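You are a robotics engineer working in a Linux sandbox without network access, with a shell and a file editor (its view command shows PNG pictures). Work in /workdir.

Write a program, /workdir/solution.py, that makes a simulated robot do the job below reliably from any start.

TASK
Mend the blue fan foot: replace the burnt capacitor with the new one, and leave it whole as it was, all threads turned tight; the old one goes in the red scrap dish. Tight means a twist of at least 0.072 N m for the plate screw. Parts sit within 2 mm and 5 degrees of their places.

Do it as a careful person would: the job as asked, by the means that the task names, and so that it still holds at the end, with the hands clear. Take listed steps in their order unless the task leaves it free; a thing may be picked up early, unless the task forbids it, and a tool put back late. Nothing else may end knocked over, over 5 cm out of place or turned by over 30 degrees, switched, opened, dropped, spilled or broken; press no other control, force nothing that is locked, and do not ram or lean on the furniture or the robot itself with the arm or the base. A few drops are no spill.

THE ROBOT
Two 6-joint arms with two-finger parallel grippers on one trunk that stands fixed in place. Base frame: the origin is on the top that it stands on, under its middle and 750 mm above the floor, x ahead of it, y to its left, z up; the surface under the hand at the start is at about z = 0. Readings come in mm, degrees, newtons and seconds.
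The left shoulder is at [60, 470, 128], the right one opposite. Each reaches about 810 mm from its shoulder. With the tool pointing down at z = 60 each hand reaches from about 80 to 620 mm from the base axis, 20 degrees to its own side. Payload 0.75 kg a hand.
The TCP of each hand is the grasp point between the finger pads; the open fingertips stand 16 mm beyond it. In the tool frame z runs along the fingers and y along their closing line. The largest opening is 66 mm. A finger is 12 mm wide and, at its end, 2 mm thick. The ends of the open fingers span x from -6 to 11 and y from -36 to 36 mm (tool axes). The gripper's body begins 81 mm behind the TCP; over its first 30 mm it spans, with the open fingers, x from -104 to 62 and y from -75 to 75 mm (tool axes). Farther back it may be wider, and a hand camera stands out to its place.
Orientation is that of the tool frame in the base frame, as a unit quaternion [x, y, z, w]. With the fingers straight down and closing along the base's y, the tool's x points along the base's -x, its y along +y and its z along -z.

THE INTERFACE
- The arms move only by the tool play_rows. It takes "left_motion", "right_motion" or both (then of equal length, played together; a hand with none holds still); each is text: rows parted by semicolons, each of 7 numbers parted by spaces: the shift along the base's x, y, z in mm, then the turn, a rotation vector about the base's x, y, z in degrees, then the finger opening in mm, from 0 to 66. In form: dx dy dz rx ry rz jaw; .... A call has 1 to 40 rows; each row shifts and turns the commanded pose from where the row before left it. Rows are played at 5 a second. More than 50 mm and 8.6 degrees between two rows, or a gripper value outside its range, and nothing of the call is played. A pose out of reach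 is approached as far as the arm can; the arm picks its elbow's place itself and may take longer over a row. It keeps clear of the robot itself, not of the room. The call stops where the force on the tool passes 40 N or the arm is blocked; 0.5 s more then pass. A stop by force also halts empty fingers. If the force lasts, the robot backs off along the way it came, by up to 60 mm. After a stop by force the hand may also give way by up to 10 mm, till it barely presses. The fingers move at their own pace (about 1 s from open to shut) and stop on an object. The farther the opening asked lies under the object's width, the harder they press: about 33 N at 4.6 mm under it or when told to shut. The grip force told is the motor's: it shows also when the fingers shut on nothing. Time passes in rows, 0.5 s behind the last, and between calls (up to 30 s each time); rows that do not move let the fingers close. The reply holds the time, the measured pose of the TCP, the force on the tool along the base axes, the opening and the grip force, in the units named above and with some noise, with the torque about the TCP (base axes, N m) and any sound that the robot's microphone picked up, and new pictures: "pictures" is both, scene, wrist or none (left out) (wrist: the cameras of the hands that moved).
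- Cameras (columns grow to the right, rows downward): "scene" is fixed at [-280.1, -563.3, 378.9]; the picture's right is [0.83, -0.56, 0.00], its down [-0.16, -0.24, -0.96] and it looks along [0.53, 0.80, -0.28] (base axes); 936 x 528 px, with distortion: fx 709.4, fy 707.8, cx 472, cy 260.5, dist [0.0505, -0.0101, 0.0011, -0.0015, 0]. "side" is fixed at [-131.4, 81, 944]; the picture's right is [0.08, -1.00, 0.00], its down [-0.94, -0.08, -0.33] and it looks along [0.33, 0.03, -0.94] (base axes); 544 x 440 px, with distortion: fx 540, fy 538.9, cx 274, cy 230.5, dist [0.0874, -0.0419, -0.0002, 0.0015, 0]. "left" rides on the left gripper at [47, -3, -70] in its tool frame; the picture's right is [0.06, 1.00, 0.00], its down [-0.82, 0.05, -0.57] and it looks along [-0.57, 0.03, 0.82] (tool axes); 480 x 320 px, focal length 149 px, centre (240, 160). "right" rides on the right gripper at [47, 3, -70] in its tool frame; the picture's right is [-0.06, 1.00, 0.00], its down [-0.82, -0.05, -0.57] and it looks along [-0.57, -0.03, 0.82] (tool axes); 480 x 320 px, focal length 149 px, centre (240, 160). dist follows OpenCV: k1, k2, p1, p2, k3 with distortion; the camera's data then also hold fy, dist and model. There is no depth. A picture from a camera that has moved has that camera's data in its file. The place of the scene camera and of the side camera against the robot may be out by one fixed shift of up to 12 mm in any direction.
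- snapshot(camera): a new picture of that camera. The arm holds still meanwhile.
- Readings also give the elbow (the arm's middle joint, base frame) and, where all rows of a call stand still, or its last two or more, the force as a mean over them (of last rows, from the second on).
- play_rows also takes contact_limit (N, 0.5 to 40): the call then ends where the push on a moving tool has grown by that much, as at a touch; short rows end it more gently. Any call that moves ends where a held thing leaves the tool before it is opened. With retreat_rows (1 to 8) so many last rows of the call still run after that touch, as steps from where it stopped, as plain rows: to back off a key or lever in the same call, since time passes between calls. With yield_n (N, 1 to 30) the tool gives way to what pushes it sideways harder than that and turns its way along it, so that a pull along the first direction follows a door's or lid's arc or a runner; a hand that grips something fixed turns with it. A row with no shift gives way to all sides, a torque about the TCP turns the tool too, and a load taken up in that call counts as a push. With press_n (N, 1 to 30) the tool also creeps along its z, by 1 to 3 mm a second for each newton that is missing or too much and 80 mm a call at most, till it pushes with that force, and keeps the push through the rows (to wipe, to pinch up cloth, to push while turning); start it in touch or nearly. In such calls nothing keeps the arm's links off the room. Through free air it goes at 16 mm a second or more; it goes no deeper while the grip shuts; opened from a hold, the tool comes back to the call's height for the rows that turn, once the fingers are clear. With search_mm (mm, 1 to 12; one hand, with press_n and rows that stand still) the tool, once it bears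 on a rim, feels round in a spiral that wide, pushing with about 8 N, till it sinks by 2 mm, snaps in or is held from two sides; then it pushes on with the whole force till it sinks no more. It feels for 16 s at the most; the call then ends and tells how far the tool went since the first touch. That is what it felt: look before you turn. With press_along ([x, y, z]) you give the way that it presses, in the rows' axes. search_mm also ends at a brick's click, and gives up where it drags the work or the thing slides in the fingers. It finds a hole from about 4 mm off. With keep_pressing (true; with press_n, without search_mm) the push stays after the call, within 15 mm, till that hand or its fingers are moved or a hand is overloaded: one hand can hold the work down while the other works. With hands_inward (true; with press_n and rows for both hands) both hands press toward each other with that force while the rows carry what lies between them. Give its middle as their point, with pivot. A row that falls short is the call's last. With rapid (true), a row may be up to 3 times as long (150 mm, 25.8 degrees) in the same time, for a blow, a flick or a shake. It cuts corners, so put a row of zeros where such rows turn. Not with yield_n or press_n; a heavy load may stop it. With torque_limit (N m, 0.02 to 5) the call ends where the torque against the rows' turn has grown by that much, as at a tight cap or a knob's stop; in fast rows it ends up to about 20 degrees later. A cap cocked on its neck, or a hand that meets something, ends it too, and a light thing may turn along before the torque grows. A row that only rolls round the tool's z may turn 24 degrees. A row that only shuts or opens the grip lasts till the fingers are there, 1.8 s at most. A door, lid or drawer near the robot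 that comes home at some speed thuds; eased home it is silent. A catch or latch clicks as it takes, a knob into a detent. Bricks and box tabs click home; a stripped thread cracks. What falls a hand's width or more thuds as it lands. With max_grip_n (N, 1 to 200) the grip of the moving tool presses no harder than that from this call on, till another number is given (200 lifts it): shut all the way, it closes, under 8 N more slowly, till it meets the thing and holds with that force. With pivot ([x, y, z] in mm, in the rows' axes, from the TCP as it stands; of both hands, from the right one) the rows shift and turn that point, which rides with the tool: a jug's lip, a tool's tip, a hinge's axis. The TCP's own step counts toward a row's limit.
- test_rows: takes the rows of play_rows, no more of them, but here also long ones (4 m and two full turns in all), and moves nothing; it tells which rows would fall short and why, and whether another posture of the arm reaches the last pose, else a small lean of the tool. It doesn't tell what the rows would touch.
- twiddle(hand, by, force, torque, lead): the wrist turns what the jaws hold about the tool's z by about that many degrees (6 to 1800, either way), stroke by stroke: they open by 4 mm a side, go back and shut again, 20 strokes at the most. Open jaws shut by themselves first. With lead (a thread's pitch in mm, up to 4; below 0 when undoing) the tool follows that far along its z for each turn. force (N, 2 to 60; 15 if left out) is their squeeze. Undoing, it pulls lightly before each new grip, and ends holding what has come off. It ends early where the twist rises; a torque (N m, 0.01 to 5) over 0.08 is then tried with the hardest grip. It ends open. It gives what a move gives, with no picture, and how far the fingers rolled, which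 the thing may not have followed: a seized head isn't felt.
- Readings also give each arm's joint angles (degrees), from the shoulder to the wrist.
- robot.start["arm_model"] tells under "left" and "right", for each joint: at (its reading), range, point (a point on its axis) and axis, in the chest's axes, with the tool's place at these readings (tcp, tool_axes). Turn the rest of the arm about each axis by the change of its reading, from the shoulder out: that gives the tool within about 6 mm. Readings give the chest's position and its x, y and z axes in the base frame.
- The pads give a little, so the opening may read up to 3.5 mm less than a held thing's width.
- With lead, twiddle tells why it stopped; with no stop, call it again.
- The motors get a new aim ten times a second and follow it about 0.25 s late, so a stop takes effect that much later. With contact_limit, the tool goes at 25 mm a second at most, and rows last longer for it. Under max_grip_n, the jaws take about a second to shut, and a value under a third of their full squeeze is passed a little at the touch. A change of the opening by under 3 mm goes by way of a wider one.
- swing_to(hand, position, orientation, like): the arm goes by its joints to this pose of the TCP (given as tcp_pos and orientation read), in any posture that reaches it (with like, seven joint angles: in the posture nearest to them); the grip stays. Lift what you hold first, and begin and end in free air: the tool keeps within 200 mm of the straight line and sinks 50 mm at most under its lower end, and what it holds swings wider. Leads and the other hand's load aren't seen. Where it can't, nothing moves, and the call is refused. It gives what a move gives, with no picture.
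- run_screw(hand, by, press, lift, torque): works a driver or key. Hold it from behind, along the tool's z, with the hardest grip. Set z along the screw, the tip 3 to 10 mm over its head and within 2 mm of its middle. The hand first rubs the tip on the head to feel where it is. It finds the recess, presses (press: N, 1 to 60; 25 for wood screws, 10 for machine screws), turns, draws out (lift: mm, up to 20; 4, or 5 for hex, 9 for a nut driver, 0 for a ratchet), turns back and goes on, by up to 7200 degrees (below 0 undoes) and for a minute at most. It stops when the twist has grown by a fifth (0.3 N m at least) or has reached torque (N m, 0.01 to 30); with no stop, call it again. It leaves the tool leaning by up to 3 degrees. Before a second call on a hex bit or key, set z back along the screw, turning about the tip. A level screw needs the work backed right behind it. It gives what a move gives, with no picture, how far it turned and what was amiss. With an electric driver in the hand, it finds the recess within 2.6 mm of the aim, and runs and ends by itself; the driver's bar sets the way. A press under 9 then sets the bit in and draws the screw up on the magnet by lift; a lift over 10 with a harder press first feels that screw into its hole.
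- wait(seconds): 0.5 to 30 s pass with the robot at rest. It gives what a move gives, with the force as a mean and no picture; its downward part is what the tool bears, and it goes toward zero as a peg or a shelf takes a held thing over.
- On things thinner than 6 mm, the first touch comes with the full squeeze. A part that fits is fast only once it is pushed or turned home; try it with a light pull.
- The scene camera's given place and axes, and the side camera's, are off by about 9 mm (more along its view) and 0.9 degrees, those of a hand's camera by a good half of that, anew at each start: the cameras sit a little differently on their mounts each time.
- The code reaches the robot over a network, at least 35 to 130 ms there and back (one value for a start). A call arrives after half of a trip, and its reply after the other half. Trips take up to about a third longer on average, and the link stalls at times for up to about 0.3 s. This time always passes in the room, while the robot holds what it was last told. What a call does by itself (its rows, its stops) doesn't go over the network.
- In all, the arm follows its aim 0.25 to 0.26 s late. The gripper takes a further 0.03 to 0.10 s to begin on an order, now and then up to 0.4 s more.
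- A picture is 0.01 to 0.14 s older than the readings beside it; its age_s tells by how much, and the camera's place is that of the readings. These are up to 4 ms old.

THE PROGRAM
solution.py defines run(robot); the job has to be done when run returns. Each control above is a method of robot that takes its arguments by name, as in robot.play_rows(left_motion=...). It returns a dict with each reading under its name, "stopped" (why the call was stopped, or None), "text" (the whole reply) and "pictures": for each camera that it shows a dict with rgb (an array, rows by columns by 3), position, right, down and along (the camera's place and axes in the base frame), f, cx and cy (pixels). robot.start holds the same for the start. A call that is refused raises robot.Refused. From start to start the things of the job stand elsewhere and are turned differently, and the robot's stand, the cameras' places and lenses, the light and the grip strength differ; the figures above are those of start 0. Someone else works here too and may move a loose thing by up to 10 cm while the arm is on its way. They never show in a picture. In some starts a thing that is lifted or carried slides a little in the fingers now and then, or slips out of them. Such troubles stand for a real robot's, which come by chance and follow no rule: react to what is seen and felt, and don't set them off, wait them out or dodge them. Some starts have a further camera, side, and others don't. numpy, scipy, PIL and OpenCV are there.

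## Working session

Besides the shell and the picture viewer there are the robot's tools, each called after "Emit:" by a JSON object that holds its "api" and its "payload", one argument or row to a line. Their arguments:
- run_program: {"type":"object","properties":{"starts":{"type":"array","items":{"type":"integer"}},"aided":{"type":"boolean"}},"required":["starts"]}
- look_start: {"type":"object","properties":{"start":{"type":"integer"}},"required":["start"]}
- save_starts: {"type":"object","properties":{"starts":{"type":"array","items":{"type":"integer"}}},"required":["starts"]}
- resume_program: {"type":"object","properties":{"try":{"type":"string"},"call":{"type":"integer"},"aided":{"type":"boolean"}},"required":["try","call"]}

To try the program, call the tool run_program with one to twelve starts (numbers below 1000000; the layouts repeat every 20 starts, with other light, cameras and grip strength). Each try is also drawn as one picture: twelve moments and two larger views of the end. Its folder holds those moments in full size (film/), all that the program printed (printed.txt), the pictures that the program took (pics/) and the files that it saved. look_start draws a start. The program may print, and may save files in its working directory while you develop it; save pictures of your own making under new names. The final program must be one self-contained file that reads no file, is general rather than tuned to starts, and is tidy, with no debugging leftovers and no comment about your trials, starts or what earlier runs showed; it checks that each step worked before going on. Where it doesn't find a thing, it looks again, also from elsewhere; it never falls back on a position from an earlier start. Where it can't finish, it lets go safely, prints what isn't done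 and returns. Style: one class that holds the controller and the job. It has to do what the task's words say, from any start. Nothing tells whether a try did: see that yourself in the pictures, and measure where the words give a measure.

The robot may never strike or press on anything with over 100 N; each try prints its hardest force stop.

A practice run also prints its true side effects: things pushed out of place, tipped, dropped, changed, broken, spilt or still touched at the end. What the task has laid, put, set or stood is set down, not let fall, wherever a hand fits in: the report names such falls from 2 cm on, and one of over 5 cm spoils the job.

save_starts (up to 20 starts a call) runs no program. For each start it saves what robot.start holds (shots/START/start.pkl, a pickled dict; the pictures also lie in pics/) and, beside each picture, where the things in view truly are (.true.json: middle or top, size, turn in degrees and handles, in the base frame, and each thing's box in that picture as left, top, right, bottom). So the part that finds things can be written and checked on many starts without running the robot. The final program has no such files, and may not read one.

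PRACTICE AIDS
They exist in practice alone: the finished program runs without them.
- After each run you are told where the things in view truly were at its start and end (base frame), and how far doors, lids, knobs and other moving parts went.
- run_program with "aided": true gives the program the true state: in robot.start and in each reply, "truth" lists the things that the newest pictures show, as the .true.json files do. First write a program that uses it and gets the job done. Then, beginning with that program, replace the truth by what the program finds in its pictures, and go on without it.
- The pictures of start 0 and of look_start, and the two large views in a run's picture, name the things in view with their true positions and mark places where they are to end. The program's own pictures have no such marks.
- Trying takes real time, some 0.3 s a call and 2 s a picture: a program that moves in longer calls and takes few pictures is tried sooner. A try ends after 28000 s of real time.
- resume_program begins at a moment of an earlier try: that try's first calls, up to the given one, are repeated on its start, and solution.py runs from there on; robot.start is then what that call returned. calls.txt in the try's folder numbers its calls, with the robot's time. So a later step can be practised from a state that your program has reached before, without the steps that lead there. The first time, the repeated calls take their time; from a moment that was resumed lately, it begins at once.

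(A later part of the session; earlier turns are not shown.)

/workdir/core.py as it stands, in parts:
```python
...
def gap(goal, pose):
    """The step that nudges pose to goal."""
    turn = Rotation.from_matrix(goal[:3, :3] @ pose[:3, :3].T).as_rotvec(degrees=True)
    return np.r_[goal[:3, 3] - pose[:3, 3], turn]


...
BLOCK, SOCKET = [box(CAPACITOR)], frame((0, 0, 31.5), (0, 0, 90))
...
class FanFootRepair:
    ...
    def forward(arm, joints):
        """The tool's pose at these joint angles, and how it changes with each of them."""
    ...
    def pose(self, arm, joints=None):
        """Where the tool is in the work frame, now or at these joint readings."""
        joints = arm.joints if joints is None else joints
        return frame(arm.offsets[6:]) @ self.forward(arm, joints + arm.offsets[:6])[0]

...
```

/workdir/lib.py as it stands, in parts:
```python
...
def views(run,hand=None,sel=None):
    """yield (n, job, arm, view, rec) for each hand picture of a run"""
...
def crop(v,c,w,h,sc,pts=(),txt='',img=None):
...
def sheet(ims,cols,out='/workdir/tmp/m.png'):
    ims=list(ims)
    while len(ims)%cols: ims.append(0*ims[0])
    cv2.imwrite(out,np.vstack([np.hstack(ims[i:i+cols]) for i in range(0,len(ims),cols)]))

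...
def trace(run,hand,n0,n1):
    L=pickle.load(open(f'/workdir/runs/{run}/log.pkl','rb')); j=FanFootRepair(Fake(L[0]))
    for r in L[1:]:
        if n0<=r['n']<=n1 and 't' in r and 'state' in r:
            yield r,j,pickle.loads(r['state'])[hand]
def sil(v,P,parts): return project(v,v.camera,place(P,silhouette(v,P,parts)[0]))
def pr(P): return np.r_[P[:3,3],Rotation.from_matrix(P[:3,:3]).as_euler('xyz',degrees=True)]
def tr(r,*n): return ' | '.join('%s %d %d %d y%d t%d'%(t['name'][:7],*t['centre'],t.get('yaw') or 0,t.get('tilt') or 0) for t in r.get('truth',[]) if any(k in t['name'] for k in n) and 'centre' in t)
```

View /workdir/tmp/m.png

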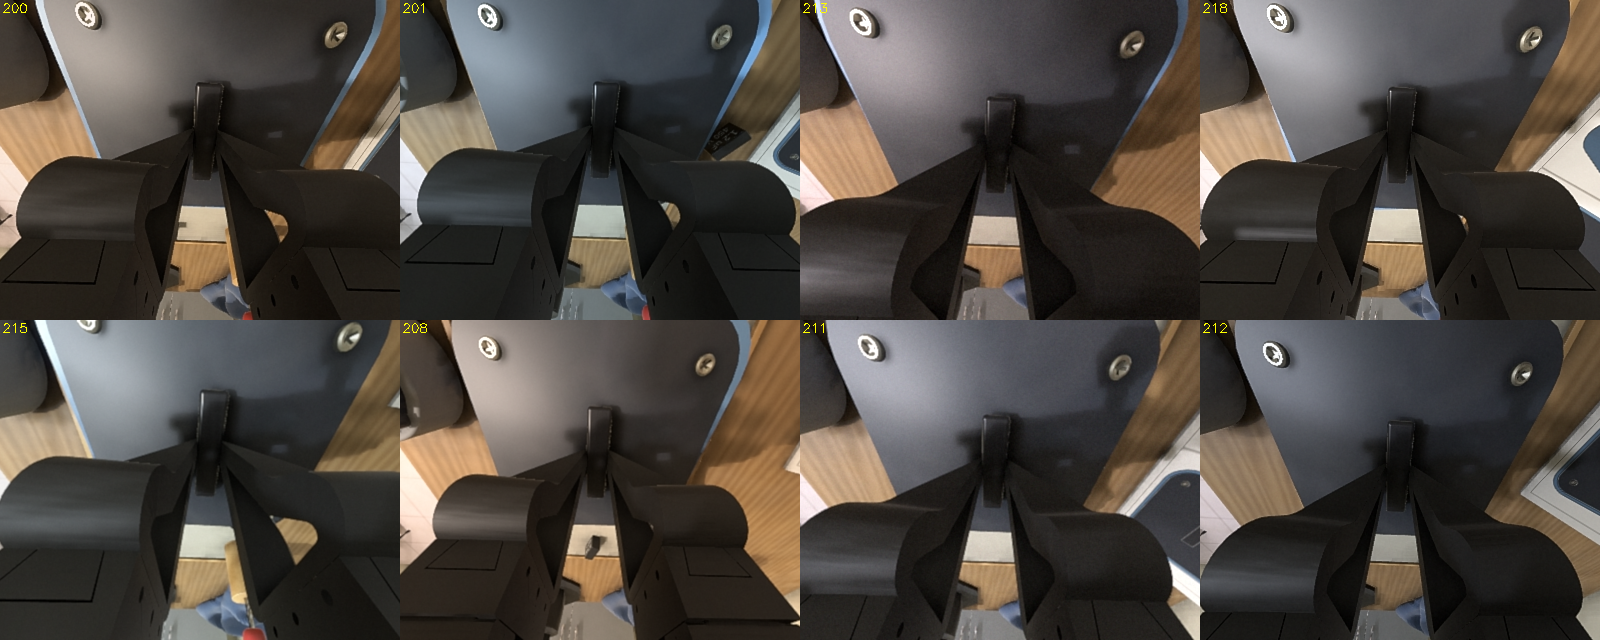

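```bash
cd /workdir && cat > tmp/strokes.py <<'E'
from lib import *
import sys
for run in sorted(glob.glob('runs/%s_*'%sys.argv[1])):
    L=pickle.load(open(f'{run}/log.pkl','rb')); out=[]; prev=None; last=None
    for r in L[1:]:
        if 't' not in r or 'state' not in r: continue
        S=[t for t in r.get('truth',[]) if t['name'].startswith('plate s')]
        k=r['call'][1]
        for h in('left','right'):
            if len(k.get(h+'_motion','').split(';'))>=36 and prev and 'torque_limit' not in k:
                p=np.array(r[h+'_tcp_pos'])[:2]
                f=lambda S:min(S,key=lambda t:np.linalg.norm(np.array(t['centre'][:2])-p))
                a,b=f(prev[0]),f(S)
                if last is None or np.linalg.norm(last-p)>30: out.append('\n   '+h[0])
                last=p; out.append('%d/%d'%((b['yaw']-a['yaw'])%360,b['centre'][2])+('' if abs(r[h+'_opening']-7.9)<1 else '(o%.1f)'%r[h+'_opening'])); dt=r['t']-prev[1]
        prev=S,r['t']
    print(run,'%.1f'%dt,*out)
E
./py tmp/strokes.py 033; cat py
```

```text
runs/033_start200 9.9 
   l 177/47(o0.0) 235/48(o0.0) 188/49 212/49 334/50 344/50 359/51 
   l 120/47 195/48 316/48 341/49 354/50 348/51 347/51 
   r 337/48 354/48 349/49 336/50 358/51 354/52 343/52 
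   r 333/48 359/49 352/49 337/50 336/51 358/52 347/52
runs/033_start201 9.9 
   l 257/48 174/48 247/48 255/49 326/50 347/51 358/51 
   l 311/48 344/48 349/49 342/50 346/51 339/51 353/52 
   r 321/48 347/48 343/49 353/50 338/51 356/52 342/52 
   r 352/48 338/49 352/49 344/50 341/51 358/52 340/52
runs/033_start208 9.7 
   l 56/47(o0.0) 350/48 357/49 349/49 352/50 4/51 350/52 
   l 348/48 355/49 334/49 348/50 350/51 0/52 351/52 
   r 341/48 338/48 349/49 343/50 353/51 340/52 5/52 
   r 354/48 349/49 355/49 343/50 5/51 339/52 344/52
runs/033_start211 14.4 
   l 348/48 344/49 348/49 351/50 349/51 344/52 341/52 
   l 350/48 343/49 358/49 352/50 354/51 354/52 4/52 
   r 353/48 356/49 358/49 357/50 353/51 2/52 347/52 
   r 346/48 350/48 345/49 350/50 352/51 351/52 339/52 
   l 4/51 14/50 9/49 13/49 19/48 13/47 261/47 
   l 16/51 14/50 16/50 12/49 12/48 14/47 250/47 
   r 3/51 5/50 5/49 2/49 5/48 2/47 21/47(o0.0) 
   r 4/51 6/50 10/49 6/49 2/48 2/47 310/47
runs/033_start212 10.2 
   l 284/48(o0.0) 2/48 1/49 347/50 349/51 345/51 358/52 
   l 349/48 355/49 347/49 347/50 355/51 1/52 340/52 
   r 347/48 345/48 352/49 345/50 346/51 351/52 339/52 
   r 321/48 334/48 354/49 340/50 345/51 358/52 331/52 
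   l 6/51 20/50 25/50 23/49 14/48 23/47 228/47 
   l 20/51 16/50 8/49 24/49 15/48 13/47 236/47 
   r 6/51 16/50 9/49 9/49 16/48 11/47 275/47 
   r 8/51 5/50 16/49 17/49 3/48 23/47 269/47
runs/033_start213 10.0 
   l 257/48(o0.0) 241/48(o0.0) 138/49(o0.0) 346/49 335/50 344/51 339/52 
   l 340/48 349/49 337/49 353/50 344/51 350/52 1/52 
   r 305/48 347/48 344/49 350/50 340/51 353/52 326/52 
   r 332/48 352/48 349/49 326/50 343/51 350/52 353/52
runs/033_start215 9.9 
   l 302/48 241/48 339/49 345/50 351/50 356/51 358/52 
   l 231/47 211/48 286/49 356/49 341/50 358/51 7/52 
   r 342/48 347/49 335/49 341/50 358/51 344/52 328/52 
   r 304/48 265/48 312/49 350/50 340/50 356/51 345/52
runs/033_start218 9.9 
   l 324/48 325/48 333/49 355/50 348/51 354/52 335/52 
   l 334/48 343/48 2/49 337/50 350/51 357/52 355/52 
   r 325/48 336/48 1/49 337/50 346/51 344/52 350/52 
   r 239/47 342/47 260/48 297/49 296/49 330/50 334/51
#!/bin/bash
cd /workdir; PYTHONPATH=/workdir:$PYTHONPATH exec python3 "$@"
```

```bash
cd /workdir && grep -A40 "DONE run_screws" runs/033_start211/dbg.txt | cut -c1-200 | grep -v '^  [ F]' ; grep -A40 "DONE run_screws" runs/033_start212/dbg.txt | grep look;  grep -B30 "DONE fit_new" runs/033_start211/dbg.txt | cut -c1-160
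```

```text
#413 DONE run_screws_in 1068.3 bottom  187 -41 55 y-89 t0 | new cap 186 -41 32 y92 t0 | plate s 130 12 47 y-159 t0 | plate s 240 15 47 y146 t0 | plate s 133 -97 47 y153 t0 | plate s 243 -95 47 y-86 t0
#428 look right 0.73 [ 0.14  2.23 -0.41  0.45  0.15  0.29]
  ! 439 play_rows ['stopped in row 23 (right hand): the torque grew by the amount asked; the commanded pose is now the measured one']
tighten [ 55.00 -55.00] [-0.08 -0.44 52.32] [ 0.48 -0.87 51.56] True 135
#442 look right 0.98 [ 0.58  0.02 -1.06  0.62 -0.32  0.42]
  ! 452 play_rows ['stopped in row 11 (right hand): the torque grew by the amount asked; the commanded pose is now the measured one']
tighten [-55.00  55.00] [-0.58 -0.19 53.36] [-0.01 -0.00 52.68] True 55
#455 look right 0.95 [-0.40  1.20 -0.22 -0.14 -0.20  0.04]
tighten [55.00 55.00] [ 0.65 -1.21 56.61] [ 0.71 -0.97 53.23] False 180
#465 look right 0.95 [-1.00  0.47 -0.49 -0.19 -0.16 -0.02]
  ! 473 play_rows ['stopped in row 21 (right hand): the torque grew by the amount asked; the commanded pose is now the measured one']
tighten [55.00 55.00] [ 1.36 -1.00 54.02] [-0.73  0.19 50.97] True 110
#476 look right 0.78 [ 0.03  0.68 -0.33 -0.11  0.09 -0.13]
tighten [-55.00 -55.00] [ 3.56  1.68 55.46] [ 1.32  1.19 55.00] False 179
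#490 look right 0.75 [-0.00  0.27 -0.38 -0.09  0.04  0.05]
tighten [-55.00 -55.00] [ 4.56  3.29 51.23] [ 2.77  3.81 51.24] False 179
#508 look right 0.75 [ 0.26  0.15  0.17 -0.09 -0.07  0.04]
tighten [-55.00 -55.00] [ 5.26  2.65 51.08] [ 2.50  4.02 51.10] False 179
#524 look right 0.77 [ 0.21  0.19 -0.15 -0.06 -0.05  0.06]
tighten [-55.00 -55.00] [ 2.79  4.02 50.66] [-0.02  4.98 50.95] False 178
#541 look right 0.75 [-0.00  0.43  0.32 -0.06  0.01 -0.09]
tighten [-55.00 -55.00] [ 3.94  5.63 50.57] [ 1.31  7.82 50.86] False 178
#560 look right 0.77 [-0.18  0.39 -0.11 -0.05 -0.02 -0.05]
tighten [-55.00 -55.00] [ 3.55  3.43 50.36] [ 2.45  3.51 50.78] False 179
Traceback (most recent call last):
RuntimeError: a screw doesn't get tight

#429 look right 0.72 [ 0.32  1.24 -1.26 -0.45  0.19 -1.22]
#444 look right 0.93 [ 1.20 -0.95 -0.50  0.57 -0.09 -0.37]
#458 look right 0.91 [-0.77  0.25 -0.80 -0.18 -0.23 -0.30]
#471 look right 0.72 [ 0.75  0.35 -0.01 -0.10  0.13  0.03]
#490 look right 0.74 [ 0.27  0.37  0.13 -0.04  0.04  0.02]
#511 look right 0.72 [ 0.16  0.73  0.28 -0.03 -0.00 -0.12]
#531 look right 0.70 [-0.14  0.49  0.31 -0.11 -0.03  0.07]
#553 look right 0.72 [-0.24  0.58  0.26 -0.24 -0.02 -0.03]
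#574 look right 0.75 [ 0.40  0.60  0.03 -0.02  0.12 -0.08]
  ! 206 play_rows ['heard: pop']
#207 pulled t 551.4 [ -2.04   2.47 100.04] [-90.40 -29.82   0.31] F [-0.20  0.60  0.30] Mz 0.01 o 13.9
    burnt c 183 -40 83 y-89 t1 | blue fa 187 -41 30 y-89 t0
    burnt c 150 105 46 y-89 t0 | red scr 150 110 17 y25 t0
    burnt c 152 108 25 y-89 t0 | red scr 151 110 17 y25 t0
#229 DONE remove_old_capacitor 580.4 bottom  278 192 20 y-89 t0 | new cap 329 78 13 y18 t0 | plate s 222 245 12 y-135 t0 | plate s 331 247 12 y175 t0 | plate s 
#231 spot 0.0 False
#233 spot 4.4 [145.28 115.59  12.50   0.00   0.00  18.00]
     fit 0.77 [145.30 116.63  12.34  -0.00  -0.00  18.15] new cap 329 78 13 y18 t0
plan left 30 [180.00  -0.00   0.00]
#235 spot 0.0 False
#237 spot 5.9 [146.72 117.10  12.50   0.00   0.00  18.00]
     fit 0.67 [145.66 116.91  12.24  -0.00  -0.00  16.61] new cap 329 78 13 y18 t0
#247 grip t 606.3 [142.10 116.02  27.15] [-163.18   -0.75   -0.39] F [-1.10  0.40  3.10] Mz 0.03 o 14.0
    new cap 329 78 13 y18 t0
    new cap 328 78 80 y18 t0
#252 look left 0.96 [-0.76  0.15 -0.19  0.07  0.22 -0.70]
    new cap 186 -43 59 y92 t1 | blue fa 186 -41 30 y-88 t0
  ! 269 play_rows ['heard: snap']
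peck 6.1 [-0.25  0.30 -0.51 -0.43 -0.13  0.12]
    new cap 186 -41 32 y92 t0
press [-0.20  1.30  9.10] [-0.26  0.31 -0.51 -0.48 -0.24  0.08]
    new cap 186 -41 32 y92 t0
press [ 0.10  1.60 14.20] [-0.35  0.20 -0.52 -0.52 -0.28  0.15]
    new cap 186 -41 32 y92 t0
press [ 1.00  0.00 18.00] [-0.36  0.33 -0.51 -0.60 -0.28  0.16]
    new cap 186 -41 32 y92 t0
press [ 0.40  3.60 21.00] [-0.36  0.23 -0.50 -0.63 -0.22  0.18]
    new cap 186 -42 32 y92 t0
    new cap 186 -42 32 y92 t0 | blue fa 186 -42 30 y-89 t0
#283 DONE fit_new_capacitor 644.3 bottom  278 191 20 y-89 t0 | new cap 186 -42 32 y92 t0 | plate s 222 245 12 y-135 t0 | plate s 331 246 12 y175 t0 | plate s 22
```

```bash
cd /workdir && cat > tmp/a.py <<'E'
from lib import *
for run,n0,n1 in (('033_start211',474,489),):
  for r,j,a in trace(run,'right',n0,n1):
    print(r['n'],r['t'],(j.pose(a)@a.load)[:3,3],gap(a.command,j.forward(a,a.joints)[0]),a.force,a.joints,tr(r,'cross'))
for run,n0,n1 in (('033_start200',44,60),('033_start201',44,62)):
  for r,j,a in trace(run,'left',n0,n1):
    print(r['n'],r['t'],j.pose(a)[:3,3],a.force,a.opening)
  print(pr(a.mount),a.offsets)
E
./py tmp/a.py
```

```text
474 1177.7 [53.53 52.14 72.96] [-100.71  -97.64   14.94    2.10   -6.93  108.65] [-2.00 -5.80 -3.90] [ 69.67  33.80  42.45   1.14 101.95  64.33] cross s 237 13 175 y126 t86
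475 1182.3 [-52.48 -50.06  76.76] [ 5.39  5.66 12.37  1.64  1.07 -0.69] [ 0.20  0.70 -0.70] [ 80.04   2.94  88.34  -0.61  85.38 -35.11] cross s 131 -97 177 y-107 t88
477 1184.3 [-51.90 -49.60  66.91] [ 8.48  1.99 11.08  1.39  0.87 -0.63] [-1.30 -0.60 -1.50] [ 79.74   3.02  90.09  -0.40  83.49 -35.11] cross s 132 -97 168 y-111 t88
478 1185.3 [-50.84 -51.80  64.14] [ 2.44  3.46 11.52  1.66  0.85 -0.74] [0.00 3.70 0.40] [ 79.53   3.00  90.64  -0.41  83.23 -35.43] cross s 133 -98 165 y-110 t87
479 1186.3 [-51.93 -52.69  60.93] [ 4.69  3.60 12.38  1.73  0.80 -0.64] [0.90 3.60 0.80] [ 79.64   2.93  91.34  -0.39  82.68 -35.20] cross s 133 -99 162 y-110 t87
480 1187.3 [-52.04 -52.67  58.85] [ 6.78  3.01 12.80  1.70  0.80 -0.65] [1.20 3.50 0.00] [ 79.65   2.93  91.75  -0.38  82.24 -35.20] cross s 132 -99 160 y-110 t87
481 1188.3 [-52.10 -52.97  57.64] [ 6.88  3.40 14.01  1.65  0.82 -0.65] [ 0.20  2.90 -0.20] [ 79.66   2.84  92.09  -0.39  81.93 -35.19] cross s 132 -100 158 y-110 t87
482 1189.3 [-52.00 -53.11  57.55] [ 7.97  1.93 12.33  1.67  0.82 -0.64] [0.30 4.30 0.40] [ 79.65   2.84  92.11  -0.40  81.93 -35.20] cross s 132 -100 158 y-110 t87
483 1190.5 [-51.47 -54.89  55.66] [ 3.02  5.84 10.84  1.73  0.83 -0.75] [0.20 2.90 0.50] [ 79.52   2.64  92.73  -0.40  81.57 -35.43] cross s 133 -101 156 y-110 t87
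484 1191.7 [-51.22 -53.79  55.56] [ 2.77  4.72  6.00  0.64  1.03 -0.63] [0.80 2.20 4.00] [ 79.52   2.51  92.92  -0.41  81.20 -35.31] cross s 133 -101 156 y-110 t88
485 1193.3 [-51.44 -53.32  55.46] [ -2.21   5.69   6.19  -2.03 -11.43 178.98] [1.20 2.40 6.60] [ 79.82   2.40  93.08  -0.70  80.99 -34.89] cross s 133 -101 156 y-103 t88
486 1199.9 [-53.68 -53.81  55.00] [ 1.28  6.54 13.67  1.51 -0.88 -0.69] [1.40 2.40 3.20] [ 79.25   2.43  93.12   1.42  81.08 144.19] cross s 135 -97 156 y53 t85
487 1201.5 [-57.60 -53.13  55.05] [ 8.10  8.24 35.14  2.40 -0.47 -0.89] [ 0.50  0.60 -1.80] [ 79.24   2.43  93.11   2.11  81.11 144.31] cross s 132 -97 156 y62 t86
488 1203.3 [-59.01 -50.07  75.98] [ 13.16   7.55  10.80   3.65 -13.82 178.85] [-0.30 -1.40 -2.40] [ 78.45   2.23  89.40   3.34  84.70 143.63] cross s 132 -95 177 y78 t86
489 1210.2 [-47.09 -47.84  72.72] [ 4.58  3.02 14.19  1.72  1.20 -0.51] [-0.20  3.90  0.90] [ 79.44   3.87  87.90  -0.80  85.19 -35.02] cross s 136 -93 173 y-124 t88
44 67.9 [ -0.69  20.82 119.69] [-0.70  1.20  0.40] 25.8
45 70.5 [53.96 51.86 95.39] [ 0.40 -0.60 -0.30] 25.8
46 72.6 [54.58 53.46 80.54] [ 0.90 -2.10  0.30] 25.8
47 73.6 [54.52 53.77 77.25] [ 0.90 -2.00  1.20] 25.8
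48 74.7 [54.44 54.38 73.95] [ 1.60 -2.00  0.40] 25.8
49 75.7 [54.38 54.12 70.90] [ 1.20 -0.60  1.30] 25.8
50 76.9 [54.69 53.39 69.32] [ 0.10 -1.60  2.40] 25.8
51 77.9 [54.33 53.47 66.70] [ 0.50 -0.10  1.50] 25.8
52 78.9 [54.23 53.68 65.60] [0.90 0.20 1.50] 25.8
53 80.4 [53.72 54.12 65.57] [-1.20  1.00  3.70] 7.8
54 89.4 [51.88 56.78 65.31] [-2.60  5.20  4.80] 0.0
55 90.8 [42.47 55.05 65.76] [-6.80  6.20  9.30] 24.4
56 92.7 [54.87 54.83 93.73] [ 0.30 -1.30  0.00] 26.1
57 94.7 [54.84 52.58 80.52] [ 1.00 -1.70  0.40] 26.1
58 95.7 [54.46 53.69 77.30] [ 1.20 -2.50  0.30] 26.1
59 96.8 [54.20 53.88 74.32] [ 0.80 -2.80  0.30] 26.1
60 97.8 [54.63 53.06 73.05] [ 1.70 -2.00  0.10] 26.1
[ 45.52  -5.22 -73.07 -34.69  -0.12  86.60] [   0.08   -0.21    0.05    2.64   -1.53   -0.89 -183.68   40.91   -0.53]
44 68.2 [  0.39  19.71 119.09] [ 1.40 -2.90  0.20] 65.7
46 69.8 [  0.43  19.79 119.18] [ 0.50 -1.50  0.40] 25.8
47 72.5 [55.43 52.27 96.61] [ 0.60 -2.20 -0.70] 25.8
48 74.5 [53.00 52.23 80.30] [ 0.50 -1.40  0.20] 25.8
49 75.6 [56.19 54.50 77.90] [ 0.80 -2.30 -0.50] 25.8
50 76.6 [53.27 52.93 75.09] [-0.20 -1.60  0.90] 25.8
51 77.6 [56.25 54.69 72.37] [ 0.80 -0.70  0.90] 25.8
52 78.7 [53.34 53.83 69.36] [ 0.80 -1.00  1.90] 25.8
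53 79.7 [54.89 53.52 66.16] [-0.50 -0.20  1.00] 25.8
54 80.8 [55.00 53.60 65.46] [ 1.40 -1.20  2.20] 25.8
55 82.2 [53.03 53.14 65.36] [ 0.80 -0.30  6.10] 8.0
56 91.6 [52.91 53.06 65.45] [0.10 0.40 3.90] 8.0
57 100.7 [54.24 54.55 65.19] [0.10 1.20 2.70] 8.0
58 110.5 [53.73 54.46 65.19] [-0.10  1.10 -0.30] 8.0
59 120.0 [52.19 51.84 65.43] [-0.10 -1.50  2.80] 8.0
60 129.7 [52.54 52.95 65.37] [ 0.30 -2.10  2.10] 8.0
61 139.5 [54.18 56.17 65.43] [-1.30  2.80  0.50] 8.0
62 149.3 [54.07 56.06 65.82] [ 0.40  0.50 -0.20] 8.0
[ 44.45  -4.36 -75.17 -34.65   0.23  86.45] [   1.15    0.10    0.08   -1.18    1.03   -0.61 -175.39   36.37   -0.09]
```

```bash
cd /workdir && cat > tmp/a.py <<'E'
from lib import *
ims=[]
for s,n0,n1 in ((211,207,270),(212,213,272)):
    for n,j,a,v,r in views('033_start%d'%s,'left',range(n0,n1)):
        if a.load is None: continue
        P=j.pose(a)@a.load
        ims.append(crop(v,(240,150),160,150,2,[sil(v,P,BLOCK)[::3]],txt='%d %d'%(s,n)))
print(len(ims))
sheet(ims[:20],5)
E
./py tmp/a.py
```

```text
14
```

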